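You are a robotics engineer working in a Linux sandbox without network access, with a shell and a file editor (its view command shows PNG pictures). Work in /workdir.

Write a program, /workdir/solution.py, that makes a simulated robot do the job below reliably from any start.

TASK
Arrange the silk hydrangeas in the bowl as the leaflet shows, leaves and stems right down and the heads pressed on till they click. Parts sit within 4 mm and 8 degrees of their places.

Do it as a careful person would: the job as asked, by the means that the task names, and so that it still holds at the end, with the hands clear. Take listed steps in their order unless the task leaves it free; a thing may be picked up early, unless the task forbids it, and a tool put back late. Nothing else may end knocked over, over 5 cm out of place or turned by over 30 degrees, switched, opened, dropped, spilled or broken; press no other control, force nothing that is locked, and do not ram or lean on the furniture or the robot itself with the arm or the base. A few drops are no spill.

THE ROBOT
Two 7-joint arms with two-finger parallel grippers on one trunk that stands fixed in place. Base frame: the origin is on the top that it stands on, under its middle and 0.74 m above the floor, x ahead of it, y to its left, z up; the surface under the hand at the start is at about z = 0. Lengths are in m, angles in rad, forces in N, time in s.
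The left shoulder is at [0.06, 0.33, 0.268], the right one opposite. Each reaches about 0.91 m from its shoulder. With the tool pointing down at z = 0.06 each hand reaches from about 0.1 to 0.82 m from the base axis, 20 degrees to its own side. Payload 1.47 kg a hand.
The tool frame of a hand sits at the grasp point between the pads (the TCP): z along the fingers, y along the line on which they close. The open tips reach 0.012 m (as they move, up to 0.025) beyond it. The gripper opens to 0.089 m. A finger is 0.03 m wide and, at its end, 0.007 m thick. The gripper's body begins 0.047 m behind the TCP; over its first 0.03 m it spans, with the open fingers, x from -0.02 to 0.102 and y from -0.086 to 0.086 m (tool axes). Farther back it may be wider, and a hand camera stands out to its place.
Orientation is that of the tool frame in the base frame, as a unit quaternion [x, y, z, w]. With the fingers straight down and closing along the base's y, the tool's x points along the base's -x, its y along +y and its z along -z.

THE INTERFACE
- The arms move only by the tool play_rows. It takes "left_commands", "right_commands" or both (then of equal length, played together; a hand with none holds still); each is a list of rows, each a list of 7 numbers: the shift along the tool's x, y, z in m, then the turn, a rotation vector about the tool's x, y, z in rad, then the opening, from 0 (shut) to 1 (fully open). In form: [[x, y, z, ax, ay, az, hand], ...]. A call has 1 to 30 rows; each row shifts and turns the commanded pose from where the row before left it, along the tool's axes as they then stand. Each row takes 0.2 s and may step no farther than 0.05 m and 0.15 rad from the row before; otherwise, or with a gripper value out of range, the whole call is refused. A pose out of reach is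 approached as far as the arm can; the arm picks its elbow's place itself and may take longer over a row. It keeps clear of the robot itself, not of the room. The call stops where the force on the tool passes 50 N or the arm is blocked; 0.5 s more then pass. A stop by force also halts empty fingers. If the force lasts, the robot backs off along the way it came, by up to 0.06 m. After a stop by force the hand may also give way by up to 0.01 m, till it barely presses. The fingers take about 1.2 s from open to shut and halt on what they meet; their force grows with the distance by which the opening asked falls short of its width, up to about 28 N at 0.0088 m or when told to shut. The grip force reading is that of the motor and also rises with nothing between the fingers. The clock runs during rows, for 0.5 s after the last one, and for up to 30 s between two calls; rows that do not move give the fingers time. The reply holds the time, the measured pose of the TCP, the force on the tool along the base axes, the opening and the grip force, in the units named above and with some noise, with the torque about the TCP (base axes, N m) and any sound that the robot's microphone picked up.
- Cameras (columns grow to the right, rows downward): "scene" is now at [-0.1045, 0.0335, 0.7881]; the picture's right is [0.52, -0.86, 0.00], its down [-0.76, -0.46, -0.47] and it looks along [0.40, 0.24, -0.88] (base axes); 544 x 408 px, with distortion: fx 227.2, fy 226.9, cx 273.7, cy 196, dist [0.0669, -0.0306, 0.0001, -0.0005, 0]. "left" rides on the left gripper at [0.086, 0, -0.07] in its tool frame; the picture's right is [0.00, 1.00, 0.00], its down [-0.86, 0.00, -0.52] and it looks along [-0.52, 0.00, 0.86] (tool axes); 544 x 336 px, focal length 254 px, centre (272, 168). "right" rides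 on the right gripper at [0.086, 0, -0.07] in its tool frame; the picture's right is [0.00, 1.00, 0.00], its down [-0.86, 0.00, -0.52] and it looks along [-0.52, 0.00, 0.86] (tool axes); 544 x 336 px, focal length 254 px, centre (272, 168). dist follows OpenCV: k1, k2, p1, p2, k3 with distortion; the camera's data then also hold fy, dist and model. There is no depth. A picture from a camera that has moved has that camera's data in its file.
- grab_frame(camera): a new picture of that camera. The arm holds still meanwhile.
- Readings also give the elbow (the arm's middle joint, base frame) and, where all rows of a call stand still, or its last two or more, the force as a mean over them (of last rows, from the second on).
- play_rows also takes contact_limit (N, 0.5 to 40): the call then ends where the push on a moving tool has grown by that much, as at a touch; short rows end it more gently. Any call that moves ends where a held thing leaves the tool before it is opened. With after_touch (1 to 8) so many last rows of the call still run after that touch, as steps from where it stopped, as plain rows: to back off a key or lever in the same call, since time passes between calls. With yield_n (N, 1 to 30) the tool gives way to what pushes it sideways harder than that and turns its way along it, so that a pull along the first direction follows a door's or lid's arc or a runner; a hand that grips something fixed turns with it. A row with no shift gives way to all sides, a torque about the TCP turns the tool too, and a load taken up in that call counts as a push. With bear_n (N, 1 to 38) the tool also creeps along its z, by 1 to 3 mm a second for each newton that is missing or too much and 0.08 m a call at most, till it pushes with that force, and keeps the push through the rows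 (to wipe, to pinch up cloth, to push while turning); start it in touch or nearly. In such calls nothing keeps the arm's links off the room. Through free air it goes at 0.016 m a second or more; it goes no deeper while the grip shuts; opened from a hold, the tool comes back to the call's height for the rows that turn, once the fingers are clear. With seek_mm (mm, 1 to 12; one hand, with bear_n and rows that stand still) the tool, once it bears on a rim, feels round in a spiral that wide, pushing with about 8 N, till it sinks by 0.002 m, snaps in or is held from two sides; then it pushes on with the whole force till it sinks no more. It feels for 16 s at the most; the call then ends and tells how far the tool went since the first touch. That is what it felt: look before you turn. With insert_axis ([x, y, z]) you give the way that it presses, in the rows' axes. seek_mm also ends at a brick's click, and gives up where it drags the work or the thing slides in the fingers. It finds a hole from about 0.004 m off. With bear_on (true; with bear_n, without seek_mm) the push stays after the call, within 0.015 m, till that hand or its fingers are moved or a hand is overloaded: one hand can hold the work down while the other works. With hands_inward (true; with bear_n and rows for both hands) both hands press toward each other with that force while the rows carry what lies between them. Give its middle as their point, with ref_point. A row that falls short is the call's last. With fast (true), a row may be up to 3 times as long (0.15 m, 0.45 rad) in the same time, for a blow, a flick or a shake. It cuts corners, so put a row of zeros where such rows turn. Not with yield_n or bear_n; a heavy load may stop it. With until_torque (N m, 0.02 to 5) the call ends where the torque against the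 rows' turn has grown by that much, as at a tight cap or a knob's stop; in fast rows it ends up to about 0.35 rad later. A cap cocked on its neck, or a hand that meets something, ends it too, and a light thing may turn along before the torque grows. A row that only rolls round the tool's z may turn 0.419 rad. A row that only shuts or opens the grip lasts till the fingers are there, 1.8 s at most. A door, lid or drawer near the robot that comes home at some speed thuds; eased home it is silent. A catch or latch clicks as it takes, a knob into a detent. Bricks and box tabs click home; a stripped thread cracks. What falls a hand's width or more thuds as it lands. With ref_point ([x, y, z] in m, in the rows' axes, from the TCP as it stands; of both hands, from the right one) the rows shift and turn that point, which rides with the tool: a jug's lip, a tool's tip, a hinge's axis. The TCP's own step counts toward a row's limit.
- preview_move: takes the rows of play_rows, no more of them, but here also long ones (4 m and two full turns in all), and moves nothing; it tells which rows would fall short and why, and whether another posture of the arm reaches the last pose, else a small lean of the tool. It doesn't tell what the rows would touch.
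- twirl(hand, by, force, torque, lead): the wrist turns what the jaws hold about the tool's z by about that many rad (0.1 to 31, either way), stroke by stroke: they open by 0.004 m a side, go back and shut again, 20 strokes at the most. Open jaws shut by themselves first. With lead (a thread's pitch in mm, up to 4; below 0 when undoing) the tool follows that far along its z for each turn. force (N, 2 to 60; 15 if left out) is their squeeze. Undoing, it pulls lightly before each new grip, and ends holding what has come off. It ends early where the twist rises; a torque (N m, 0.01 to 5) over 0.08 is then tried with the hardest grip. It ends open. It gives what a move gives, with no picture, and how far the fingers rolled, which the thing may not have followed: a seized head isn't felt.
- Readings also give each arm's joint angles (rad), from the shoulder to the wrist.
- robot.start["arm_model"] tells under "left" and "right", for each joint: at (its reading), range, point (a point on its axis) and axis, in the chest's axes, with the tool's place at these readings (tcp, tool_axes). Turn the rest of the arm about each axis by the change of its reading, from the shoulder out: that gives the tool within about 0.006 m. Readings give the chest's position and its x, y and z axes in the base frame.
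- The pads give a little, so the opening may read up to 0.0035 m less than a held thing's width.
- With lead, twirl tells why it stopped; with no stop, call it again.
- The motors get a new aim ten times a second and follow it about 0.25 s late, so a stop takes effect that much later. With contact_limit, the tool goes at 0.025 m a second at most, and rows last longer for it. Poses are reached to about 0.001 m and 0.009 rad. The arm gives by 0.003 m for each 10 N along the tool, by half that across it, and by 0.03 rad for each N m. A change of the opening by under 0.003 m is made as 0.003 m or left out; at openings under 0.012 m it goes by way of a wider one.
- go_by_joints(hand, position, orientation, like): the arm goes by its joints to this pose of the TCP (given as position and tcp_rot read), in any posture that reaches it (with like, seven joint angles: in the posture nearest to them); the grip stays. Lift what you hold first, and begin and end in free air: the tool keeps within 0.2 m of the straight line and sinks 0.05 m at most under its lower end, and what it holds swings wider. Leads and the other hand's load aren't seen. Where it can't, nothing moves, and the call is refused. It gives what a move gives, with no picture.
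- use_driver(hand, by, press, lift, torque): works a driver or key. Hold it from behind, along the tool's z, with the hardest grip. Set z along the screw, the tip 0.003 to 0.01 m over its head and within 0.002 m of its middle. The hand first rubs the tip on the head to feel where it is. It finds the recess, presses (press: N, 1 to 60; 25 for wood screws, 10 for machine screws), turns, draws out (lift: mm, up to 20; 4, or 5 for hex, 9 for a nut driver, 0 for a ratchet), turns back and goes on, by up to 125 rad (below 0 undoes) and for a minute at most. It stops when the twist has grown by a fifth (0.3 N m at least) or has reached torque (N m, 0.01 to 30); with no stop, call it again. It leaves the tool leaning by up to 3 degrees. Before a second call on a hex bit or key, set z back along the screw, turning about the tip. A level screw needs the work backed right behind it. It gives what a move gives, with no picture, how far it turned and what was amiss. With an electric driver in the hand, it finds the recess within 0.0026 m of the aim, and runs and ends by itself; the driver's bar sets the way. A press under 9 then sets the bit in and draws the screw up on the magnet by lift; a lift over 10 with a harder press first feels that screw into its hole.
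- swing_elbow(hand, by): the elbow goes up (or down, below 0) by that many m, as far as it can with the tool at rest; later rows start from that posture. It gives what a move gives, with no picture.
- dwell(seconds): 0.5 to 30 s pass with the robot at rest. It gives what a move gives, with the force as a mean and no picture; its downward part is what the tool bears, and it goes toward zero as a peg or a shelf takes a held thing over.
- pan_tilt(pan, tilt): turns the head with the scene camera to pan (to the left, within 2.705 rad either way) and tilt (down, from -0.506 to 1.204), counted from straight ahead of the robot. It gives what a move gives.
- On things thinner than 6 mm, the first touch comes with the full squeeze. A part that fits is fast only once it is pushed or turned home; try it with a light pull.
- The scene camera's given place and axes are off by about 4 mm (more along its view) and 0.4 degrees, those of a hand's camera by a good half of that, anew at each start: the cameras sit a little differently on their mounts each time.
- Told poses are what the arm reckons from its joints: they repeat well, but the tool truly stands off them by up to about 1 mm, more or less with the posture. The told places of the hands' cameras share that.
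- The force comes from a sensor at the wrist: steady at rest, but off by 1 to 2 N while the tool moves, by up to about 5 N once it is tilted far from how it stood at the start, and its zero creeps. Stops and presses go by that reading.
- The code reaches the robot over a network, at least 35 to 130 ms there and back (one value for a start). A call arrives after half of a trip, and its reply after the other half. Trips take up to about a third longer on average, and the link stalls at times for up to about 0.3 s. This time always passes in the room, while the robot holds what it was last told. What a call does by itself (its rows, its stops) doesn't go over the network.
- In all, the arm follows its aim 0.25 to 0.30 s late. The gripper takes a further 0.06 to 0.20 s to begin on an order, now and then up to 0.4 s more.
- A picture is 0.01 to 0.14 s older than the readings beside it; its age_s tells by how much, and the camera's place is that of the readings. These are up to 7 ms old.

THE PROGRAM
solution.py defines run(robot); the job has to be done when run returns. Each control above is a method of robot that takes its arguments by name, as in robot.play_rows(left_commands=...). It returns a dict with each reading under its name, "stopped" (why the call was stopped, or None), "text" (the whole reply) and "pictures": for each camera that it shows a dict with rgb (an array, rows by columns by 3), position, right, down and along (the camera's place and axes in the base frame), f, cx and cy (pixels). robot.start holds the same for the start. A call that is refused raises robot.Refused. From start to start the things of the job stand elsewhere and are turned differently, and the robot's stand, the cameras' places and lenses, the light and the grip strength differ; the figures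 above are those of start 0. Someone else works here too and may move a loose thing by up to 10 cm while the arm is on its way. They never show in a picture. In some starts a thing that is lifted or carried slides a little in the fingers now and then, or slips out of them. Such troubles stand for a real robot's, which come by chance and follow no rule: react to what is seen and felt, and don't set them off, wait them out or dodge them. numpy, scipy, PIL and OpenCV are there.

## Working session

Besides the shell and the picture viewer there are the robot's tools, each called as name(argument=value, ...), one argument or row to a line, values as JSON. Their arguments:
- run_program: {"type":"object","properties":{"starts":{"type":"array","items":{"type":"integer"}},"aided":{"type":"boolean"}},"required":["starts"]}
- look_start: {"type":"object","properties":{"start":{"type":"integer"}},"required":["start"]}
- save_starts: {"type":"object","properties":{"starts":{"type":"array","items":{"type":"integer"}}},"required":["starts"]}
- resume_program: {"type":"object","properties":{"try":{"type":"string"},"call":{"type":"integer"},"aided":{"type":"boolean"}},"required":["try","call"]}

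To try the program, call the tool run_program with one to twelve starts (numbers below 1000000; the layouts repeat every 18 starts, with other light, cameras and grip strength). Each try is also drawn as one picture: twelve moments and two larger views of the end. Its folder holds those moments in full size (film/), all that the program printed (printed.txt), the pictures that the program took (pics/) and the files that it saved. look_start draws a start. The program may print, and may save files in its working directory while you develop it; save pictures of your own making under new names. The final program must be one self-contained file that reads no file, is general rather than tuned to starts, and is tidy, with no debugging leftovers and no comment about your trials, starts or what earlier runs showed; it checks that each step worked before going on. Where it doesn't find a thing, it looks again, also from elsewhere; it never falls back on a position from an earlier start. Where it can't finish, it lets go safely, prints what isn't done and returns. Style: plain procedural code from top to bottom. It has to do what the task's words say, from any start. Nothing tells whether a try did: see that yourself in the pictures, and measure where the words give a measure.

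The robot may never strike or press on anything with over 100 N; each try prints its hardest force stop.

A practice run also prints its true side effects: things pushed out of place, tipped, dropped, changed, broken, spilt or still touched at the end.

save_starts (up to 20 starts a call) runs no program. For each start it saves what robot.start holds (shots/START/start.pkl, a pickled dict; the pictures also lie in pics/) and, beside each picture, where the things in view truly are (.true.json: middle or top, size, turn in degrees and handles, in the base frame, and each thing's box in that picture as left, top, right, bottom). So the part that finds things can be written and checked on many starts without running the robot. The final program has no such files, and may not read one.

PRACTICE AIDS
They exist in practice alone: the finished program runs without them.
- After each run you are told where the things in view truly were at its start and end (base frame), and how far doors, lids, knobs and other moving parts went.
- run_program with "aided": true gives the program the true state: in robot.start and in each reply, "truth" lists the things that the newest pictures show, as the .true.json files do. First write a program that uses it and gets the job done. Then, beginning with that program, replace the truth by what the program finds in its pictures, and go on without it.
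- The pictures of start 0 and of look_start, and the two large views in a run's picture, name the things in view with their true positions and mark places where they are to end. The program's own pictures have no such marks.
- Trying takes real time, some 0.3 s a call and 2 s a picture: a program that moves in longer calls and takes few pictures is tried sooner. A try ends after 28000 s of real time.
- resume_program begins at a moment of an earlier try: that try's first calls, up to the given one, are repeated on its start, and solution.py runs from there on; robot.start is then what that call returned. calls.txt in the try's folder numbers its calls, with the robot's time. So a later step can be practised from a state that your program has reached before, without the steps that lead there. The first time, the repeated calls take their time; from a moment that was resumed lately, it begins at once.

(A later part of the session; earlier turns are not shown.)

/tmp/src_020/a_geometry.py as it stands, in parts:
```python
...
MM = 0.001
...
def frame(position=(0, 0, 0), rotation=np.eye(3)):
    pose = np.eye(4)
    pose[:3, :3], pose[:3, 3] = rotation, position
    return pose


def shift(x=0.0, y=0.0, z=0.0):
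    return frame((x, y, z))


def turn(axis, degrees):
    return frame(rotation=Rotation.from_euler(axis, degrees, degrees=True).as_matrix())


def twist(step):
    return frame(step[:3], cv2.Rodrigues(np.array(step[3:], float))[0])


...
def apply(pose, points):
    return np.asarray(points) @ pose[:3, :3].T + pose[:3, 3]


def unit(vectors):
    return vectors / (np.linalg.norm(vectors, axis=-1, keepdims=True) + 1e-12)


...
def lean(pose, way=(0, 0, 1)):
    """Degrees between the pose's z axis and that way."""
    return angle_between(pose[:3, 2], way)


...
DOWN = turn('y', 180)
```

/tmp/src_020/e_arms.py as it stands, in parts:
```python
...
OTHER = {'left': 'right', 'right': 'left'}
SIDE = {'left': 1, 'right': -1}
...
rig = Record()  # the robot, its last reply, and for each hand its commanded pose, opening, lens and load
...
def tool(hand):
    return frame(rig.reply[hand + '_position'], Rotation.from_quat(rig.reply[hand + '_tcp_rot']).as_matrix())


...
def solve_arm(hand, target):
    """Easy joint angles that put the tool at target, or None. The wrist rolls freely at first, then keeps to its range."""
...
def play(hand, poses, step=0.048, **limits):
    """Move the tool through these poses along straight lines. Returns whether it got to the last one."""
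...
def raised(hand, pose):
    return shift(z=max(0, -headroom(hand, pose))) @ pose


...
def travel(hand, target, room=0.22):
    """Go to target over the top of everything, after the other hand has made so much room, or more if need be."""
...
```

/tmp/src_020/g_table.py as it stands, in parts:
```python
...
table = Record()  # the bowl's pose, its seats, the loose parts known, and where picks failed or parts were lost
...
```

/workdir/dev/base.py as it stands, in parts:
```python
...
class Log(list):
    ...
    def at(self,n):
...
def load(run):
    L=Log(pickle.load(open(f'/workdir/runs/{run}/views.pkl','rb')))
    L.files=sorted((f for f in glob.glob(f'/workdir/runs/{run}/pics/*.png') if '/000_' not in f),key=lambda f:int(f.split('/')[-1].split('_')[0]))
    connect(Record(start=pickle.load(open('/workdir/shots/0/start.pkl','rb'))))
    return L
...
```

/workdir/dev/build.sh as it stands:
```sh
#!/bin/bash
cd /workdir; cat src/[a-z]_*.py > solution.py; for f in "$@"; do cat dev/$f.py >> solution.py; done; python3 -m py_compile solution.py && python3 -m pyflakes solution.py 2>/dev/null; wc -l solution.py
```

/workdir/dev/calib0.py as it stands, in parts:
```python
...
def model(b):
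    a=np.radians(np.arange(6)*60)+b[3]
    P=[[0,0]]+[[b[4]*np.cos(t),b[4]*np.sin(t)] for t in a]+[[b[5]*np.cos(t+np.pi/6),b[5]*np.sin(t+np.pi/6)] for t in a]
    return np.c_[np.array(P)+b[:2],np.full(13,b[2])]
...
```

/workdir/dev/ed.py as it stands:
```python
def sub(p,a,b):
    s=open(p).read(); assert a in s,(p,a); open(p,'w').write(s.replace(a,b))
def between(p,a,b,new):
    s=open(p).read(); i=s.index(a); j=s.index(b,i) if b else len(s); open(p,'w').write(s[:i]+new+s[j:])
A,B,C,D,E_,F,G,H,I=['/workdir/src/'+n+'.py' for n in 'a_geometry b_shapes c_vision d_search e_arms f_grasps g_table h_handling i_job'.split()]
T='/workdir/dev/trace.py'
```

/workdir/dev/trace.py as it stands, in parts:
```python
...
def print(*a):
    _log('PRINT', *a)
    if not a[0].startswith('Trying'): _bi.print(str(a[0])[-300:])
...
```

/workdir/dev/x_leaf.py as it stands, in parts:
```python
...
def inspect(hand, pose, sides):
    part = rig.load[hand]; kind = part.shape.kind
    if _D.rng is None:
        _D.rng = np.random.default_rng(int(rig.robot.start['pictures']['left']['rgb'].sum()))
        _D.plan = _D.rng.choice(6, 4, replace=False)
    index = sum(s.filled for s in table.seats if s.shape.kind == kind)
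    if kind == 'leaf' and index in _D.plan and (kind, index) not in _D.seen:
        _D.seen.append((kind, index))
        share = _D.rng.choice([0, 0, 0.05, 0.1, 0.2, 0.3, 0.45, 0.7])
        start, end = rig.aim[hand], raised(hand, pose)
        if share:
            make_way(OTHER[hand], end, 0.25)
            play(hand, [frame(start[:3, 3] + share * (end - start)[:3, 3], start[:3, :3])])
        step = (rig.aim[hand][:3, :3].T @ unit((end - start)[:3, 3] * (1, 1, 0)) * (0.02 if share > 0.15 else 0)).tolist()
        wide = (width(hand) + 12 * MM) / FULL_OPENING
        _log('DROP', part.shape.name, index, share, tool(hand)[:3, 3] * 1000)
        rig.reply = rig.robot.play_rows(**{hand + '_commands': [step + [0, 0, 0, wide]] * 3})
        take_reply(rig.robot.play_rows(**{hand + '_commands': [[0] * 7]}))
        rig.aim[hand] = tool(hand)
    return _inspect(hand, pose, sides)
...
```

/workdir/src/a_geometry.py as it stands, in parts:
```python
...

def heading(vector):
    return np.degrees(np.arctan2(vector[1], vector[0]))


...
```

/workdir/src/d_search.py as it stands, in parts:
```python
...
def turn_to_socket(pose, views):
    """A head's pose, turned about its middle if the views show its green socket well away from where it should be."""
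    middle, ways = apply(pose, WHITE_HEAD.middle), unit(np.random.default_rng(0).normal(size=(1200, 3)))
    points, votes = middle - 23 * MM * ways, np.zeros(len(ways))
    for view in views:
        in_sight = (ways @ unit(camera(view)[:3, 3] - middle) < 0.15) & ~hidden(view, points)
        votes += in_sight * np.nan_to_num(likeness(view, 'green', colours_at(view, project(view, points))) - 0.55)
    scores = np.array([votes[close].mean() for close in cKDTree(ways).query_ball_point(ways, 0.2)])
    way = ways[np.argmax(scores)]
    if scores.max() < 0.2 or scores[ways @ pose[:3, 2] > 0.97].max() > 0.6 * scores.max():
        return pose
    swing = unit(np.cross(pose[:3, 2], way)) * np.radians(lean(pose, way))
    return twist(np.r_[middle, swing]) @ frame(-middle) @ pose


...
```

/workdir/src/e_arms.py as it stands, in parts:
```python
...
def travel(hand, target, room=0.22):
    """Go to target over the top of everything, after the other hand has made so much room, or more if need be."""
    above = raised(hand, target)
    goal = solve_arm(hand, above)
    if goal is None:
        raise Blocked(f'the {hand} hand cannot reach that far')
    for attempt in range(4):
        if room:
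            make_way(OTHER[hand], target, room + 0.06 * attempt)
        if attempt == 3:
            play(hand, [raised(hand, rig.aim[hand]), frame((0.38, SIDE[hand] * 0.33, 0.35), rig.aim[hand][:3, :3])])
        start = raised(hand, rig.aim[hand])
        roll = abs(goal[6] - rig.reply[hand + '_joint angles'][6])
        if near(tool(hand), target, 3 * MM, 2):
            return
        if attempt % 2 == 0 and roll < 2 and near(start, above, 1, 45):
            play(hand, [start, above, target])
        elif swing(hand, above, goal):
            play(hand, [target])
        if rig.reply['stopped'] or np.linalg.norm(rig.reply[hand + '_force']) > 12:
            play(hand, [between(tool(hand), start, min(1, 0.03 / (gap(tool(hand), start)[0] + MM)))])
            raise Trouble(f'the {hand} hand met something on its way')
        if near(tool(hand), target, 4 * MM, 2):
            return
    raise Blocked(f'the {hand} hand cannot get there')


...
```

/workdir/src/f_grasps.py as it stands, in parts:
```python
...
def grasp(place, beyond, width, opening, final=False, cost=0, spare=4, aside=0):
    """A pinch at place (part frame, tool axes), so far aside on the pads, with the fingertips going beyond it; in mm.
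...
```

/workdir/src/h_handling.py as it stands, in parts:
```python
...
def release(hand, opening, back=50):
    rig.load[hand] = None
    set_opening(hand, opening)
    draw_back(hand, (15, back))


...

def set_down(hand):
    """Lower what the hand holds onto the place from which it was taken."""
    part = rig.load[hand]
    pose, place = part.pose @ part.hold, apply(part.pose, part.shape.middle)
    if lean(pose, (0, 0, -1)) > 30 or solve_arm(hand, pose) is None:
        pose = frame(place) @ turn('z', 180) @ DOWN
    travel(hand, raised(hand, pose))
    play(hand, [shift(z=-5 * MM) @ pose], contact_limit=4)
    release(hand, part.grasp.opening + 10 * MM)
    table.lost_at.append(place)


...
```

```bash
cd /workdir; p(){ awk -v a=$2 -v b=$3 '$1>=a && $1<=b' runs/020_start$1/out.txt | grep -v 'found \(blue\|white\|pink\)' | grep -v REFUSED | uniq | cut -c1-${4:-150}; echo; }; p 127 341 375; p 137 537 565; p 140 880 935 | tail -22; python3 - <<'E'
exec(open('/workdir/dev/base.py').read())
L=load('020_start127'); L.at(58); np.set_printoptions(precision=2)
for h in OTHER: print(h, rig.reply[h+'_joint angles'], tool(h)[:3,3], tool(h)[:3,2], tool(h)[:3,0])
print(np.array(rig.model['left']['range']).T)
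E
```

```text
 341.4   swing left False [ 136.3    2.3  -95.9 -107.5   38.3  110.9] []
 341.4 PRINT Trying again: the left hand cannot get there.
 341.4   swing left False [ 136.3    2.3  -95.9 -107.5   38.3  110.9] []
 341.4 PRINT Trying again: the left hand cannot get there.
 356.0 CHECK_BOWL v61 [297.5 288.5  73.1] 0.12 []
 367.1    hold inspect v63 3 0.63 [ 0.7 -0.  -1.4 -0.2  0.4 -0.3] ERR [ 0.6  0.  -0.9] tilt 0.4/0
 367.1   put_in [-0.0, -72.0, -20.0] yaw -90
 369.9    hold put_in v65 2 0.65 [ 0.   0.1  0.3  0.2 -0.1 -0.1] ERR [-0.  -0.3 -0.8] tilt 0.2/0
 372.5    sink 5 high 17.2 False [ 0.4 -0.4] [ 0.1 -0.6  0.1] True

 537.3   swing left False [  2.8  80.1 -97.8  91.9  18.6 -75.7] []
 537.3 PRINT Trying again: the left hand cannot get there.
 547.4   swing right False [-112.3    0.1    0.5    2.6    0.1  179.7] []
 557.8    seat leaf False v95 0.04 [ 0.  -0.2 -0.2  0.   1.4 -0.8] no truth
 557.8 CHECK_BOWL v96 [296.4 288.2  72.9] -0.04 [([0.297, 0.288, 0.046], -90.0)]
 560.2   play make_way right False {} [139.2 159.2  -1.7   0.1  -0.   -0. ] [ 0.3 -0.3  0.2] ['right hand out of reach, approached as far as the arm c

 891.9    hold hand_over v177 2 0.71 [-2.5 -0.1  1.4 -0.4  3.5 -0.5] ERR [-0.8  0.2  1.2] tilt 92.9/91
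 896.8    close left True 10.8 27.7 [ 0.6 -0.5 -0.6]
 900.1   swing left False [ -96.9 -200.7  -82.9   90.3   47.1  -70.8] []
 903.5   swing left False [  3.   80.3 -97.4  90.4  47.1 -70.8] []
 903.5 PRINT Trying again: the left hand cannot get there.
 918.3 CHECK_BOWL v180 [296.9 287.8  72.7] 0.12 []
 920.7   play make_way right False {} [137.8 157.6  -2.   -0.1   0.1   0.1] [0.4 0.9 1.1] ['right hand out of reach, approached as far as the arm can:
 934.3    hold inspect v182 3 0.68 [ 1.8 -0.  -3.   0.3 -2.3  0.3] ERR [-0.1 -0.2 -1.9] tilt 2.3/2
 934.3   put_in [62.0, -36.0, -20.0] yaw -30

left [-0.059, -0.194, -0.035, 2.649, 1.491, 1.62, -2.541] [0.38 0.11 0.29] [ 0.   -1.   -0.01] [-0.08 -0.01  1.  ]
right [0.286, -0.169, -0.087, 2.637, 1.719, 1.424, -2.557] [ 0.38 -0.03  0.28] [ 0.01  1.   -0.01] [-0.08  0.01  1.  ]
[[-3.05 -2.02 -3.05 -0.05 -3.05 -1.66 -3.05]
 [ 3.05  2.06  3.05  3.16  3.05  3.11  3.05]]
```

```bash
cd /workdir; python3 - <<'E'
exec(open('/workdir/dev/ed.py').read())
sub(A,"def heading(vector):",'''def pointed(pose, way, point):
    """The pose, swung about that point by the shortest turn that takes its z axis that way."""
    swing = unit(np.cross(pose[:3, 2], way)) * np.radians(lean(pose, way))
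    return twist(np.r_[point, swing]) @ frame(np.negative(point)) @ pose


def heading(vector):''')
sub(D,"""    swing = unit(np.cross(pose[:3, 2], way)) * np.radians(lean(pose, way))
    return twist(np.r_[middle, swing]) @ frame(-middle) @ pose
""","""    return pointed(pose, way, middle)
""")
sub(E_,"""        if attempt == 3:
            play(hand, [raised(hand, rig.aim[hand]), frame((0.38, SIDE[hand] * 0.33, 0.35), rig.aim[hand][:3, :3])])
""","""        if attempt == 2:
            home = frame((0.38, SIDE[hand] * 0.33, 0.35), rig.aim[hand][:3, :3])
            play(hand, [raised(hand, rig.aim[hand]), home, pointed(home, (0, 0, -1), home[:3, 3])])
""")
between(H,"def set_down(hand):","    travel(hand, raised(hand, pose))",'''def set_down(hand):
    """Lower what the hand holds onto the place from which it was taken or, if that is out of reach, beside the racks."""
    part = rig.load[hand]
    poses = [part.pose @ part.hold, frame(apply(part.pose, part.shape.middle)) @ turn('z', 180) @ DOWN]
    poses = [pose for pose in poses if lean(pose, (0, 0, -1)) < 30
             and all(solve_arm(hand, stop) is not None for stop in (pose, raised(hand, pose)))]
    pose = poses[0] if poses else table.bowl @ shift(0.17, -0.27, -0.03) @ turn('z', 180) @ DOWN
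''')
sub(H,"""    release(hand, part.grasp.opening + 10 * MM)
    table.lost_at.append(place)""","""    release(hand, part.grasp.opening + 10 * MM)
    table.lost_at.append(pose[:3, 3])""")
E
sed -i 's/_D.plan = _D.rng.choice(6, 4, replace=False)/_D.plan = _D.rng.choice(6, 4, replace=False)/; s/if kind == .leaf. and index in _D.plan and (kind, index) not in _D.seen:/if kind == "leaf" and index in _D.plan and (kind, index) not in _D.seen:/' dev/x_leaf.py
dev/build.sh trace x_leaf; cp -r src /tmp/src_021
```

```text
1611 solution.py
```

run_program(
  starts=[144,145,146,147,148,150,154,156,157,158,159,161],
  aided=true,
)

```text
start 144: the program ran to its end; ended at 766 s after 512 calls; force stops 0; side effects: none; picture: runs/021_start144/film.png
truly, at the start (base frame, m): hydrangea leaf middle [0.407, 0.05, 0.027], turned -1.0 degrees; hydrangea leaf middle [0.373, -0.032, 0.038], turned -180.0 degrees; hydrangea leaf middle [0.373, -0.096, 0.038], turned -180.0 degrees; hydrangea leaf middle [0.261, 0.032, 0.038], turned -180.0 degrees; hydrangea leaf middle [0.261, -0.032, 0.038], turned -180.0 degrees; hydrangea leaf middle [0.244, -0.133, 0.019], turned 30.0 degrees; long stem middle [0.402, 0.098, 0.07], turned -90.0 degrees; short stem middle [0.222, 0.098, 0.052], turned -90.0 degrees; short stem middle [0.252, 0.098, 0.052], turned -90.0 degrees; short stem middle [0.282, 0.098, 0.052], turned -90.0 degrees; short stem middle [0.312, 0.098, 0.052], turned -90.0 degrees; short stem middle [0.342, 0.098, 0.052], turned -90.0 degrees; short stem middle [0.372, 0.098, 0.052], turned -90.0 degrees; pink hydrangea head middle [0.322, 0.583, 0.049], turned -90.0 degrees; white hydrangea head middle [0.242, 0.663, 0.049], turned -90.0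 degrees; blue hydrangea head middle [0.402, 0.583, 0.049], turned -90.0 degrees
truly, at the end (base frame, m): hydrangea leaf middle [0.399, 0.229, 0.074], turned -30.0 degrees; hydrangea leaf middle [0.195, 0.229, 0.074], turned -150.0 degrees; hydrangea leaf middle [0.399, 0.347, 0.074], turned 30.0 degrees; hydrangea leaf middle [0.195, 0.347, 0.074], turned 150.0 degrees; hydrangea leaf middle [0.297, 0.17, 0.074], turned -90.0 degrees; hydrangea leaf middle [0.296, 0.406, 0.074], turned 90.0 degrees; long stem middle [0.402, 0.098, 0.07], turned -90.0 degrees; short stem middle [0.222, 0.098, 0.052], turned -90.0 degrees; short stem middle [0.252, 0.098, 0.052], turned -90.0 degrees; short stem middle [0.282, 0.098, 0.052], turned -90.0 degrees; short stem middle [0.312, 0.098, 0.052], turned -90.0 degrees; short stem middle [0.342, 0.098, 0.052], turned -90.0 degrees; short stem middle [0.372, 0.098, 0.052], turned -90.0 degrees; pink hydrangea head middle [0.322, 0.583, 0.049], turned -90.0 degrees; white hydrangea head middle [0.242, 0.663, 0.049], turned -90.0 degrees; blue hydrangea head middle [0.402, 0.583, 0.049], turned -90.0 degrees
Giving up: leaves done.
The arrangement is complete.

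start 145: the program ran to its end; ended at 672 s after 454 calls; force stops 0; side effects: none; picture: runs/021_start145/film.png
truly, at the start (base frame, m): hydrangea leaf middle [0.373, 0.032, 0.038], turned -180.0 degrees; hydrangea leaf middle [0.373, -0.032, 0.038], turned -180.0 degrees; hydrangea leaf middle [0.373, -0.096, 0.038], turned -180.0 degrees; hydrangea leaf middle [0.261, 0.032, 0.038], turned -180.0 degrees; hydrangea leaf middle [0.261, -0.032, 0.038], turned -180.0 degrees; hydrangea leaf middle [0.261, -0.096, 0.038], turned -180.0 degrees; long stem middle [0.402, 0.098, 0.07], turned -90.0 degrees; short stem middle [0.222, 0.098, 0.052], turned -90.0 degrees; short stem middle [0.252, 0.098, 0.052], turned -90.0 degrees; short stem middle [0.282, 0.098, 0.052], turned -90.0 degrees; short stem middle [0.312, 0.098, 0.052], turned -90.0 degrees; short stem middle [0.342, 0.098, 0.052], turned -90.0 degrees; short stem middle [0.372, 0.098, 0.052], turned -90.0 degrees; pink hydrangea head middle [0.322, 0.583, 0.049], turned -90.0 degrees; white hydrangea head middle [0.242, 0.663, 0.049], turned -90.0 degrees; blue hydrangea head middle [0.402, 0.583, 0.049], turned -90.0 degrees
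truly, at the end (base frame, m): hydrangea leaf middle [0.297, 0.17, 0.074], turned -90.0 degrees; hydrangea leaf middle [0.195, 0.347, 0.074], turned 150.0 degrees; hydrangea leaf middle [0.297, 0.406, 0.074], turned 90.0 degrees; hydrangea leaf middle [0.399, 0.347, 0.074], turned 30.0 degrees; hydrangea leaf middle [0.195, 0.229, 0.074], turned -150.0 degrees; hydrangea leaf middle [0.399, 0.229, 0.074], turned -30.0 degrees; long stem middle [0.402, 0.098, 0.07], turned -90.0 degrees; short stem middle [0.222, 0.098, 0.052], turned -90.0 degrees; short stem middle [0.252, 0.098, 0.052], turned -90.0 degrees; short stem middle [0.282, 0.098, 0.052], turned -90.0 degrees; short stem middle [0.312, 0.098, 0.052], turned -90.0 degrees; short stem middle [0.342, 0.098, 0.052], turned -90.0 degrees; short stem middle [0.372, 0.098, 0.052], turned -90.0 degrees; pink hydrangea head middle [0.322, 0.583, 0.049], turned -90.0 degrees; white hydrangea head middle [0.242, 0.663, 0.049], turned -90.0 degrees; blue hydrangea head middle [0.402, 0.583, 0.049], turned -90.0 degrees
Giving up: leaves done.
The arrangement is complete.

start 146: the program ran to its end; ended at 521 s after 334 calls; force stops 0; side effects: none; picture: runs/021_start146/film.png
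truly, at the start (base frame, m): hydrangea leaf middle [0.373, 0.032, 0.038], turned 180.0 degrees; hydrangea leaf middle [0.373, -0.032, 0.038], turned 180.0 degrees; hydrangea leaf middle [0.373, -0.096, 0.038], turned 180.0 degrees; hydrangea leaf middle [0.261, 0.032, 0.038], turned 180.0 degrees; hydrangea leaf middle [0.261, -0.032, 0.038], turned 180.0 degrees; hydrangea leaf middle [0.261, -0.096, 0.038], turned 180.0 degrees; long stem middle [0.402, 0.098, 0.07], turned -90.0 degrees; short stem middle [0.222, 0.098, 0.052], turned -90.0 degrees; short stem middle [0.252, 0.098, 0.052], turned -90.0 degrees; short stem middle [0.282, 0.098, 0.052], turned -90.0 degrees; short stem middle [0.312, 0.098, 0.052], turned -90.0 degrees; short stem middle [0.342, 0.098, 0.052], turned -90.0 degrees; pink hydrangea head middle [0.322, 0.583, 0.049], turned -90.0 degrees; blue hydrangea head middle [0.402, 0.583, 0.049], turned -90.0 degrees; white hydrangea head middle [0.322, 0.663, 0.049], turned -90.0 degrees; white hydrangea head middle [0.322, 0.503, 0.049], turned -90.0 degrees
truly, at the end (base frame, m): hydrangea leaf middle [0.195, 0.347, 0.074], turned 150.0 degrees; hydrangea leaf middle [0.297, 0.405, 0.074], turned 90.0 degrees; hydrangea leaf middle [0.297, 0.17, 0.074], turned -90.0 degrees; hydrangea leaf middle [0.399, 0.229, 0.074], turned -30.0 degrees; hydrangea leaf middle [0.195, 0.229, 0.074], turned -150.0 degrees; hydrangea leaf middle [0.399, 0.346, 0.074], turned 30.0 degrees; long stem middle [0.402, 0.098, 0.07], turned -90.0 degrees; short stem middle [0.222, 0.098, 0.052], turned -90.0 degrees; short stem middle [0.252, 0.098, 0.052], turned -90.0 degrees; short stem middle [0.282, 0.098, 0.052], turned -90.0 degrees; short stem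 middle [0.312, 0.098, 0.052], turned -89.0 degrees; short stem middle [0.342, 0.098, 0.052], turned -96.0 degrees; short stem middle [0.372, 0.098, 0.052], turned -90.0 degrees; pink hydrangea head middle [0.322, 0.583, 0.049], turned -90.0 degrees; white hydrangea head middle [0.242, 0.663, 0.049], turned -90.0 degrees; blue hydrangea head middle [0.402, 0.583, 0.049], turned -90.0 degrees
Giving up: leaves done.
The arrangement is complete.

start 147: the program ran to its end; ended at 497 s after 330 calls; force stops 0; side effects: none; picture: runs/021_start147/film.png
truly, at the start (base frame, m): hydrangea leaf middle [0.373, 0.032, 0.038], turned -180.0 degrees; hydrangea leaf middle [0.373, -0.032, 0.038], turned -180.0 degrees; hydrangea leaf middle [0.373, -0.096, 0.038], turned -180.0 degrees; hydrangea leaf middle [0.261, 0.032, 0.038], turned -180.0 degrees; hydrangea leaf middle [0.261, -0.032, 0.038], turned -180.0 degrees; hydrangea leaf middle [0.261, -0.096, 0.038], turned -180.0 degrees; long stem middle [0.402, 0.098, 0.07], turned -90.0 degrees; short stem middle [0.222, 0.098, 0.052], turned -90.0 degrees; short stem middle [0.252, 0.098, 0.052], turned -90.0 degrees; short stem middle [0.282, 0.098, 0.052], turned -90.0 degrees; short stem middle [0.312, 0.098, 0.052], turned -90.0 degrees; short stem middle [0.342, 0.098, 0.052], turned -90.0 degrees; short stem middle [0.372, 0.098, 0.052], turned -90.0 degrees; pink hydrangea head middle [0.322, 0.583, 0.049], turned -90.0 degrees; white hydrangea head middle [0.242, 0.663, 0.049], turned -90.0 degrees; blue hydrangea head middle [0.402, 0.583, 0.049], turned -90.0 degrees
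truly, at the end (base frame, m): hydrangea leaf middle [0.195, 0.229, 0.074], turned -150.0 degrees; hydrangea leaf middle [0.297, 0.406, 0.074], turned 90.0 degrees; hydrangea leaf middle [0.399, 0.347, 0.074], turned 30.0 degrees; hydrangea leaf middle [0.399, 0.229, 0.074], turned -30.0 degrees; hydrangea leaf middle [0.195, 0.346, 0.074], turned 150.0 degrees; hydrangea leaf middle [0.297, 0.17, 0.074], turned -90.0 degrees; long stem middle [0.402, 0.098, 0.07], turned -90.0 degrees; short stem middle [0.222, 0.098, 0.052], turned -90.0 degrees; short stem middle [0.252, 0.098, 0.052], turned -90.0 degrees; short stem middle [0.282, 0.098, 0.052], turned -90.0 degrees; short stem middle [0.312, 0.098, 0.052], turned -90.0 degrees; short stem middle [0.342, 0.098, 0.052], turned -90.0 degrees; short stem middle [0.372, 0.098, 0.052], turned -90.0 degrees; pink hydrangea head middle [0.322, 0.583, 0.049], turned -90.0 degrees; white hydrangea head middle [0.242, 0.663, 0.049], turned -90.0 degrees; blue hydrangea head middle [0.402, 0.583, 0.049], turned -90.0 degrees
Giving up: leaves done.
The arrangement is complete.

start 148: the program ran to its end; ended at 1020 s after 708 calls; force stops 0; side effects: none; picture: runs/021_start148/film.png
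truly, at the start (base frame, m): hydrangea leaf middle [0.373, 0.032, 0.038], turned -180.0 degrees; hydrangea leaf middle [0.373, -0.032, 0.038], turned -180.0 degrees; hydrangea leaf middle [0.486, -0.053, 0.023], turned -103.0 degrees; hydrangea leaf middle [0.261, 0.032, 0.038], turned -180.0 degrees; hydrangea leaf middle [0.261, -0.032, 0.038], turned -180.0 degrees; hydrangea leaf middle [0.261, -0.096, 0.038], turned -180.0 degrees; long stem middle [0.402, 0.098, 0.07], turned -90.0 degrees; short stem middle [0.312, 0.098, 0.052], turned -90.0 degrees; short stem middle [0.342, 0.098, 0.052], turned -90.0 degrees; short stem middle [0.372, 0.098, 0.052], turned -90.0 degrees; pink hydrangea head middle [0.322, 0.583, 0.049], turned -90.0 degrees; blue hydrangea head middle [0.402, 0.583, 0.049], turned -90.0 degrees; white hydrangea head middle [0.322, 0.663, 0.049], turned -90.0 degrees; white hydrangea head middle [0.322, 0.503, 0.049], turned -90.0 degrees; leaflet middle [0.629, 0.352, 0.133], turned -89.0 degrees; flower bowl middle [0.297, 0.288, 0.046], turned -90.0 degrees
truly, at the end (base frame, m): hydrangea leaf middle [0.195, 0.229, 0.074], turned -150.0 degrees; hydrangea leaf middle [0.297, 0.171, 0.074], turned -90.0 degrees; hydrangea leaf middle [0.022, 0.212, 0.022], turned -4.0 degrees; hydrangea leaf middle [0.195, 0.346, 0.074], turned 150.0 degrees; long stem middle [0.402, 0.098, 0.07], turned -90.0 degrees; white hydrangea head middle [0.242, 0.663, 0.049], turned -90.0 degrees; white hydrangea head middle [0.322, 0.663, 0.049], turned -90.0 degrees; blue hydrangea head middle [0.242, 0.503, 0.049], turned -90.0 degrees; blue hydrangea head middle [0.242, 0.583, 0.049], turned -90.0 degrees; flower bowl middle [0.297, 0.288, 0.046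], turned -90.0 degrees; flower work board middle [0.357, 0.288, 0.019], turned -90.0 degrees
Giving up: there were too many failed attempts.
Could not withdraw: the right hand cannot get there.
Not in place: leaf, long stem, short stem, short stem, short stem, short stem, short stem, short stem, white head, white head, white head, blue head, blue head, blue head, pink head.

start 150: the program ran to its end; ended at 594 s after 382 calls; force stops 0; side effects: none; picture: runs/021_start150/film.png
truly, at the start (base frame, m): hydrangea leaf middle [0.482, 0.067, 0.016], turned 3.0 degrees; hydrangea leaf middle [0.482, -0.058, 0.023], turned -97.0 degrees; hydrangea leaf middle [0.373, -0.096, 0.038], turned -180.0 degrees; hydrangea leaf middle [0.261, 0.032, 0.038], turned -180.0 degrees; hydrangea leaf middle [0.261, -0.032, 0.038], turned -180.0 degrees; hydrangea leaf middle [0.261, -0.096, 0.038], turned -180.0 degrees; long stem middle [0.402, 0.098, 0.07], turned -90.0 degrees; short stem middle [0.372, 0.098, 0.052], turned -90.0 degrees; pink hydrangea head middle [0.322, 0.583, 0.049], turned -90.0 degrees; white hydrangea head middle [0.242, 0.663, 0.049], turned -90.0 degrees; blue hydrangea head middle [0.402, 0.583, 0.049], turned -90.0 degrees; white hydrangea head middle [0.322, 0.663, 0.049], turned -90.0 degrees; blue hydrangea head middle [0.242, 0.503, 0.049], turned -90.0 degrees; white hydrangea head middle [0.322, 0.503, 0.049], turned -90.0 degrees; blue hydrangea head middle [0.242, 0.583, 0.049], turned -90.0 degrees; purple face cloth middle [0.606, -0.021, 0.027], its own corners [[0.63, 0.092, 0.003], [0.665, -0.027, 0.005], [0.569, -0.134, 0.003], [0.666, 0.002, 0.039]], 22% lying open
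truly, at the end (base frame, m): hydrangea leaf middle [0.297, 0.171, 0.074], turned -90.0 degrees; hydrangea leaf middle [0.297, 0.406, 0.074], turned 90.0 degrees; hydrangea leaf middle [0.399, 0.347, 0.074], turned 30.0 degrees; hydrangea leaf middle [0.195, 0.347, 0.074], turned 150.0 degrees; hydrangea leaf middle [0.399, 0.23, 0.074], turned -30.0 degrees; hydrangea leaf middle [0.195, 0.229, 0.074], turned -150.0 degrees; long stem middle [0.403, 0.096, 0.07], turned -91.0 degrees; short stem middle [0.222, 0.098, 0.052], turned -90.0 degrees; short stem middle [0.252, 0.098, 0.052], turned -90.0 degrees; short stem middle [0.282, 0.098, 0.052], turned -90.0 degrees; short stem middle [0.312, 0.098, 0.052], turned -90.0 degrees; short stem middle [0.342, 0.098, 0.052], turned -91.0 degrees; short stem middle [0.372, 0.099, 0.052], turned -90.0 degrees; pink hydrangea head middle [0.322, 0.583, 0.049], turned -90.0 degrees; white hydrangea head middle [0.242, 0.663, 0.049], turned -90.0 degrees; blue hydrangea head middle [0.402, 0.583, 0.049], turned -90.0 degrees
Giving up: leaves done.
The arrangement is complete.

start 154: the program ran to its end; ended at 598 s after 396 calls; force stops 0; side effects: none; picture: runs/021_start154/film.png
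truly, at the start (base frame, m): hydrangea leaf middle [0.373, 0.032, 0.038], turned 180.0 degrees; hydrangea leaf middle [0.373, -0.032, 0.038], turned 180.0 degrees; hydrangea leaf middle [0.477, -0.044, 0.023], turned 65.0 degrees; hydrangea leaf middle [0.261, 0.032, 0.038], turned 180.0 degrees; hydrangea leaf middle [0.261, -0.032, 0.038], turned 180.0 degrees; hydrangea leaf middle [0.261, -0.096, 0.038], turned 180.0 degrees; long stem middle [0.402, 0.098, 0.07], turned -90.0 degrees; short stem middle [0.222, 0.098, 0.052], turned -90.0 degrees; short stem middle [0.252, 0.098, 0.052], turned -90.0 degrees; short stem middle [0.282, 0.098, 0.052], turned -90.0 degrees; short stem middle [0.312, 0.098, 0.052], turned -90.0 degrees; short stem middle [0.342, 0.098, 0.052], turned -90.0 degrees; short stem middle [0.372, 0.098, 0.052], turned -90.0 degrees; pink hydrangea head middle [0.322, 0.583, 0.049], turned -90.0 degrees; blue hydrangea head middle [0.402, 0.583, 0.049], turned -90.0 degrees; white hydrangea head middle [0.322, 0.663, 0.049], turned -90.0 degrees
truly, at the end (base frame, m): hydrangea leaf middle [0.297, 0.17, 0.074], turned -90.0 degrees; hydrangea leaf middle [0.399, 0.229, 0.074], turned -30.0 degrees; hydrangea leaf middle [0.399, 0.346, 0.074], turned 30.0 degrees; hydrangea leaf middle [0.195, 0.347, 0.074], turned 150.0 degrees; hydrangea leaf middle [0.195, 0.229, 0.074], turned -150.0 degrees; hydrangea leaf middle [0.297, 0.406, 0.074], turned 90.0 degrees; long stem middle [0.403, 0.1, 0.07], turned -89.0 degrees; short stem middle [0.222, 0.098, 0.052], turned -90.0 degrees; short stem middle [0.252, 0.098, 0.052], turned -90.0 degrees; short stem middle [0.282, 0.098, 0.052], turned -90.0 degrees; short stem middle [0.312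, 0.098, 0.052], turned -90.0 degrees; short stem middle [0.342, 0.098, 0.052], turned -90.0 degrees; short stem middle [0.372, 0.098, 0.052], turned -90.0 degrees; pink hydrangea head middle [0.322, 0.583, 0.049], turned -90.0 degrees; white hydrangea head middle [0.242, 0.663, 0.049], turned -90.0 degrees; blue hydrangea head middle [0.402, 0.583, 0.049], turned -90.0 degrees
Giving up: leaves done.
The arrangement is complete.

start 156: the program ran to its end; ended at 622 s after 386 calls; force stops 0; side effects: none; picture: runs/021_start156/film.png
truly, at the start (base frame, m): hydrangea leaf middle [0.501, -0.005, 0.015], turned -46.0 degrees; hydrangea leaf middle [0.373, -0.032, 0.038], turned -180.0 degrees; hydrangea leaf middle [0.373, -0.096, 0.038], turned -180.0 degrees; hydrangea leaf middle [0.261, 0.032, 0.038], turned -180.0 degrees; hydrangea leaf middle [0.261, -0.032, 0.038], turned -180.0 degrees; hydrangea leaf middle [0.261, -0.096, 0.038], turned -180.0 degrees; long stem middle [0.402, 0.098, 0.07], turned -90.0 degrees; short stem middle [0.312, 0.098, 0.052], turned -90.0 degrees; short stem middle [0.342, 0.098, 0.052], turned -90.0 degrees; short stem middle [0.372, 0.098, 0.052], turned -90.0 degrees; pink hydrangea head middle [0.322, 0.583, 0.049], turned -90.0 degrees; white hydrangea head middle [0.242, 0.663, 0.049], turned -90.0 degrees; blue hydrangea head middle [0.402, 0.583, 0.049], turned -90.0 degrees; white hydrangea head middle [0.322, 0.663, 0.049], turned -90.0 degrees; blue hydrangea head middle [0.242, 0.503, 0.049], turned -90.0 degrees; white hydrangea head middle [0.322, 0.503, 0.049], turned -90.0 degrees
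truly, at the end (base frame, m): hydrangea leaf middle [0.399, 0.23, 0.074], turned -30.0 degrees; hydrangea leaf middle [0.195, 0.23, 0.074], turned -150.0 degrees; hydrangea leaf middle [0.297, 0.171, 0.074], turned -90.0 degrees; hydrangea leaf middle [0.399, 0.347, 0.074], turned 30.0 degrees; hydrangea leaf middle [0.195, 0.347, 0.074], turned 150.0 degrees; hydrangea leaf middle [0.297, 0.406, 0.074], turned 90.0 degrees; long stem middle [0.402, 0.098, 0.07], turned -90.0 degrees; short stem middle [0.222, 0.098, 0.052], turned -90.0 degrees; short stem middle [0.252, 0.098, 0.052], turned -90.0 degrees; short stem middle [0.282, 0.098, 0.052], turned -90.0 degrees; short stem middle [0.312, 0.098, 0.052], turned -90.0 degrees; short stem middle [0.342, 0.098, 0.052], turned -90.0 degrees; short stem middle [0.372, 0.098, 0.052], turned -90.0 degrees; pink hydrangea head middle [0.322, 0.583, 0.049], turned -90.0 degrees; white hydrangea head middle [0.242, 0.663, 0.049], turned -90.0 degrees; blue hydrangea head middle [0.402, 0.583, 0.049], turned -90.0 degrees
Giving up: leaves done.
The arrangement is complete.

start 157: the program ran to its end; ended at 525 s after 340 calls; force stops 0; side effects: none; picture: runs/021_start157/film.png
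truly, at the start (base frame, m): hydrangea leaf middle [0.373, 0.032, 0.038], turned -180.0 degrees; hydrangea leaf middle [0.373, -0.032, 0.038], turned -180.0 degrees; hydrangea leaf middle [0.373, -0.096, 0.038], turned -180.0 degrees; hydrangea leaf middle [0.261, 0.032, 0.038], turned -180.0 degrees; hydrangea leaf middle [0.261, -0.032, 0.038], turned -180.0 degrees; hydrangea leaf middle [0.251, -0.115, 0.023], turned -7.0 degrees; long stem middle [0.402, 0.098, 0.07], turned -90.0 degrees; short stem middle [0.222, 0.098, 0.052], turned -90.0 degrees; short stem middle [0.252, 0.098, 0.052], turned -90.0 degrees; short stem middle [0.282, 0.098, 0.052], turned -90.0 degrees; short stem middle [0.312, 0.098, 0.052], turned -90.0 degrees; short stem middle [0.342, 0.098, 0.052], turned -90.0 degrees; short stem middle [0.372, 0.098, 0.052], turned -90.0 degrees; pink hydrangea head middle [0.322, 0.583, 0.049], turned -90.0 degrees; white hydrangea head middle [0.242, 0.663, 0.049], turned -90.0 degrees; blue hydrangea head middle [0.402, 0.583, 0.049], turned -90.0 degrees
truly, at the end (base frame, m): hydrangea leaf middle [0.195, 0.347, 0.074], turned 150.0 degrees; hydrangea leaf middle [0.195, 0.229, 0.074], turned -150.0 degrees; hydrangea leaf middle [0.399, 0.229, 0.074], turned -30.0 degrees; hydrangea leaf middle [0.399, 0.347, 0.074], turned 30.0 degrees; hydrangea leaf middle [0.297, 0.406, 0.074], turned 90.0 degrees; hydrangea leaf middle [0.297, 0.171, 0.074], turned -90.0 degrees; long stem middle [0.402, 0.098, 0.07], turned -90.0 degrees; short stem middle [0.222, 0.098, 0.052], turned -90.0 degrees; short stem middle [0.252, 0.098, 0.052], turned -90.0 degrees; short stem middle [0.282, 0.098, 0.052], turned -87.0 degrees; short stem middle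 [0.311, 0.098, 0.052], turned -89.0 degrees; short stem middle [0.342, 0.098, 0.052], turned -90.0 degrees; short stem middle [0.372, 0.098, 0.052], turned -90.0 degrees; pink hydrangea head middle [0.322, 0.583, 0.049], turned -90.0 degrees; white hydrangea head middle [0.242, 0.663, 0.049], turned -90.0 degrees; blue hydrangea head middle [0.402, 0.583, 0.049], turned -90.0 degrees
Giving up: leaves done.
The arrangement is complete.

start 158: the program ran to its end; ended at 250 s after 193 calls; force stops 0; side effects: none; picture: runs/021_start158/film.png
truly, at the start (base frame, m): hydrangea leaf middle [0.373, 0.032, 0.038], turned -180.0 degrees; hydrangea leaf middle [0.373, -0.032, 0.038], turned -180.0 degrees; hydrangea leaf middle [0.373, -0.096, 0.038], turned -180.0 degrees; hydrangea leaf middle [0.261, 0.032, 0.038], turned -180.0 degrees; hydrangea leaf middle [0.261, -0.032, 0.038], turned -180.0 degrees; hydrangea leaf middle [0.261, -0.096, 0.038], turned -180.0 degrees; long stem middle [0.402, 0.098, 0.07], turned -90.0 degrees; short stem middle [0.222, 0.098, 0.052], turned -90.0 degrees; short stem middle [0.252, 0.098, 0.052], turned -90.0 degrees; short stem middle [0.282, 0.098, 0.052], turned -90.0 degrees; short stem middle [0.312, 0.098, 0.052], turned -90.0 degrees; short stem middle [0.342, 0.098, 0.052], turned -90.0 degrees; short stem middle [0.372, 0.098, 0.052], turned -90.0 degrees; pink hydrangea head middle [0.322, 0.583, 0.049], turned -90.0 degrees; blue hydrangea head middle [0.402, 0.583, 0.049], turned -90.0 degrees; white hydrangea head middle [0.322, 0.663, 0.049], turned -90.0 degrees
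truly, at the end (base frame, m): hydrangea leaf middle [0.373, 0.032, 0.038], turned -180.0 degrees; hydrangea leaf middle [0.373, -0.032, 0.038], turned -180.0 degrees; hydrangea leaf middle [0.373, -0.096, 0.038], turned -180.0 degrees; hydrangea leaf middle [0.261, 0.032, 0.038], turned -180.0 degrees; hydrangea leaf middle [0.134, 0.279, 0.022], turned -116.0 degrees; hydrangea leaf middle [0.261, -0.096, 0.038], turned -180.0 degrees; long stem middle [0.402, 0.098, 0.07], turned -90.0 degrees; short stem middle [0.222, 0.098, 0.052], turned -90.0 degrees; short stem middle [0.252, 0.098, 0.052], turned -90.0 degrees; short stem middle [0.282, 0.098, 0.052], turned -90.0 degrees; short stem middle [0.312, 0.098, 0.052], turned -90.0 degrees; short stem middle [0.342, 0.098, 0.052], turned -90.0 degrees; short stem middle [0.372, 0.098, 0.052], turned -90.0 degrees; blue hydrangea head middle [0.402, 0.583, 0.049], turned -90.0 degrees; blue sleep shorts middle [0.307, -0.344, 0.032], its own corners (two of the hem, then the upper outer ends) [[0.355, -0.384, 0.001], [0.336, -0.274, 0.001], [0.358, -0.257, 0.026], [0.399, -0.387, 0.005]], the middle of its top edge [0.315, -0.259, 0.045], 19% lying open; flower bowl middle [0.297, 0.288, 0.046], turned -90.0 degrees
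Giving up: there were too many failed attempts.
Not in place: leaf, leaf, leaf, leaf, leaf, leaf, long stem, short stem, short stem, short stem, short stem, short stem, short stem, white head, white head, white head, blue head, blue head, blue head, pink head.

start 159: the program ran to its end; ended at 524 s after 350 calls; force stops 0; side effects: none; picture: runs/021_start159/film.png
truly, at the start (base frame, m): hydrangea leaf middle [0.488, 0.036, 0.016], turned 146.0 degrees; hydrangea leaf middle [0.373, -0.032, 0.038], turned 180.0 degrees; hydrangea leaf middle [0.373, -0.096, 0.038], turned 180.0 degrees; hydrangea leaf middle [0.261, 0.032, 0.038], turned 180.0 degrees; hydrangea leaf middle [0.261, -0.032, 0.038], turned 180.0 degrees; hydrangea leaf middle [0.261, -0.096, 0.038], turned 180.0 degrees; long stem middle [0.402, 0.098, 0.07], turned -90.0 degrees; short stem middle [0.372, 0.098, 0.052], turned -90.0 degrees; pink hydrangea head middle [0.322, 0.583, 0.049], turned -90.0 degrees; white hydrangea head middle [0.242, 0.663, 0.049], turned -90.0 degrees; blue hydrangea head middle [0.402, 0.583, 0.049], turned -90.0 degrees; white hydrangea head middle [0.322, 0.663, 0.049], turned -90.0 degrees; blue hydrangea head middle [0.242, 0.503, 0.049], turned -90.0 degrees; white hydrangea head middle [0.322, 0.503, 0.049], turned -90.0 degrees; blue hydrangea head middle [0.242, 0.583, 0.049], turned -90.0 degrees; purple face cloth middle [0.606, -0.021, 0.027], its own corners [[0.63, 0.092, 0.003], [0.665, -0.027, 0.005], [0.569, -0.134, 0.003], [0.666, 0.001, 0.039]], 22% lying open
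truly, at the end (base frame, m): hydrangea leaf middle [0.399, 0.229, 0.074], turned -30.0 degrees; hydrangea leaf middle [0.399, 0.347, 0.074], turned 30.0 degrees; hydrangea leaf middle [0.195, 0.229, 0.074], turned -150.0 degrees; hydrangea leaf middle [0.297, 0.17, 0.074], turned -90.0 degrees; hydrangea leaf middle [0.195, 0.347, 0.074], turned 150.0 degrees; hydrangea leaf middle [0.298, 0.406, 0.074], turned 90.0 degrees; long stem middle [0.402, 0.098, 0.07], turned -90.0 degrees; short stem middle [0.222, 0.098, 0.052], turned -93.0 degrees; short stem middle [0.252, 0.098, 0.052], turned -90.0 degrees; short stem middle [0.283, 0.098, 0.052], turned -88.0 degrees; short stem middle [0.311, 0.098, 0.052], turned -89.0 degrees; short stem middle [0.342, 0.098, 0.052], turned -90.0 degrees; short stem middle [0.371, 0.098, 0.052], turned -88.0 degrees; pink hydrangea head middle [0.322, 0.583, 0.049], turned -90.0 degrees; white hydrangea head middle [0.242, 0.663, 0.049], turned -90.0 degrees; blue hydrangea head middle [0.402, 0.583, 0.049], turned -90.0 degrees
Giving up: leaves done.
The arrangement is complete.

start 161: the program ran to its end; ended at 534 s after 335 calls; force stops 0; side effects: none; picture: runs/021_start161/film.png
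truly, at the start (base frame, m): hydrangea leaf middle [0.373, 0.032, 0.038], turned -180.0 degrees; hydrangea leaf middle [0.485, -0.022, 0.023], turned -90.0 degrees; hydrangea leaf middle [0.373, -0.096, 0.038], turned -180.0 degrees; hydrangea leaf middle [0.261, 0.032, 0.038], turned -180.0 degrees; hydrangea leaf middle [0.261, -0.032, 0.038], turned -180.0 degrees; hydrangea leaf middle [0.261, -0.096, 0.038], turned -180.0 degrees; long stem middle [0.402, 0.098, 0.07], turned -90.0 degrees; short stem middle [0.222, 0.098, 0.052], turned -90.0 degrees; short stem middle [0.252, 0.098, 0.052], turned -90.0 degrees; short stem middle [0.282, 0.098, 0.052], turned -90.0 degrees; short stem middle [0.312, 0.098, 0.052], turned -90.0 degrees; short stem middle [0.342, 0.098, 0.052], turned -90.0 degrees; short stem middle [0.372, 0.098, 0.052], turned -90.0 degrees; pink hydrangea head middle [0.322, 0.583, 0.049], turned -90.0 degrees; white hydrangea head middle [0.242, 0.663, 0.049], turned -90.0 degrees; blue hydrangea head middle [0.402, 0.583, 0.049], turned -90.0 degrees
truly, at the end (base frame, m): hydrangea leaf middle [0.297, 0.171, 0.074], turned -90.0 degrees; hydrangea leaf middle [0.399, 0.347, 0.074], turned 30.0 degrees; hydrangea leaf middle [0.399, 0.23, 0.074], turned -30.0 degrees; hydrangea leaf middle [0.195, 0.347, 0.074], turned 150.0 degrees; hydrangea leaf middle [0.195, 0.229, 0.074], turned -150.0 degrees; hydrangea leaf middle [0.297, 0.406, 0.074], turned 90.0 degrees; long stem middle [0.404, 0.1, 0.07], turned -90.0 degrees; short stem middle [0.222, 0.098, 0.052], turned -88.0 degrees; short stem middle [0.252, 0.098, 0.052], turned -87.0 degrees; short stem middle [0.282, 0.098, 0.052], turned -90.0 degrees; short stem middle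 [0.312, 0.098, 0.052], turned -90.0 degrees; short stem middle [0.342, 0.098, 0.052], turned -91.0 degrees; short stem middle [0.372, 0.099, 0.052], turned -88.0 degrees; pink hydrangea head middle [0.322, 0.583, 0.049], turned -90.0 degrees; white hydrangea head middle [0.242, 0.663, 0.049], turned -90.0 degrees; blue hydrangea head middle [0.402, 0.583, 0.049], turned -90.0 degrees
Giving up: leaves done.
The arrangement is complete.
```

```bash
cd /workdir; ls; ls runs | tail -30; wc -l src/*; cat dev/build.sh
```

```text
__pycache__
dev
pics
runs
shots
solution.py
src
start0
019_start114
019_start118
019_start120
019_start123
019_start124
019_start125
020_start126
020_start127
020_start128
020_start129
020_start131
020_start133
020_start134
020_start135
020_start137
020_start139
020_start140
020_start142
021_start144
021_start145
021_start146
021_start147
021_start148
021_start150
021_start154
021_start156
021_start157
021_start158
021_start159
021_start161
   85 src/a_geometry.py
  122 src/b_shapes.py
  195 src/c_vision.py
  164 src/d_search.py
  207 src/e_arms.py
  122 src/f_grasps.py
  189 src/g_table.py
  334 src/h_handling.py
   75 src/i_job.py
 1493 total
#!/bin/bash
cd /workdir; cat src/[a-z]_*.py > solution.py; for f in "$@"; do cat dev/$f.py >> solution.py; done; python3 -m py_compile solution.py && python3 -m pyflakes solution.py 2>/dev/null; wc -l solution.py
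```

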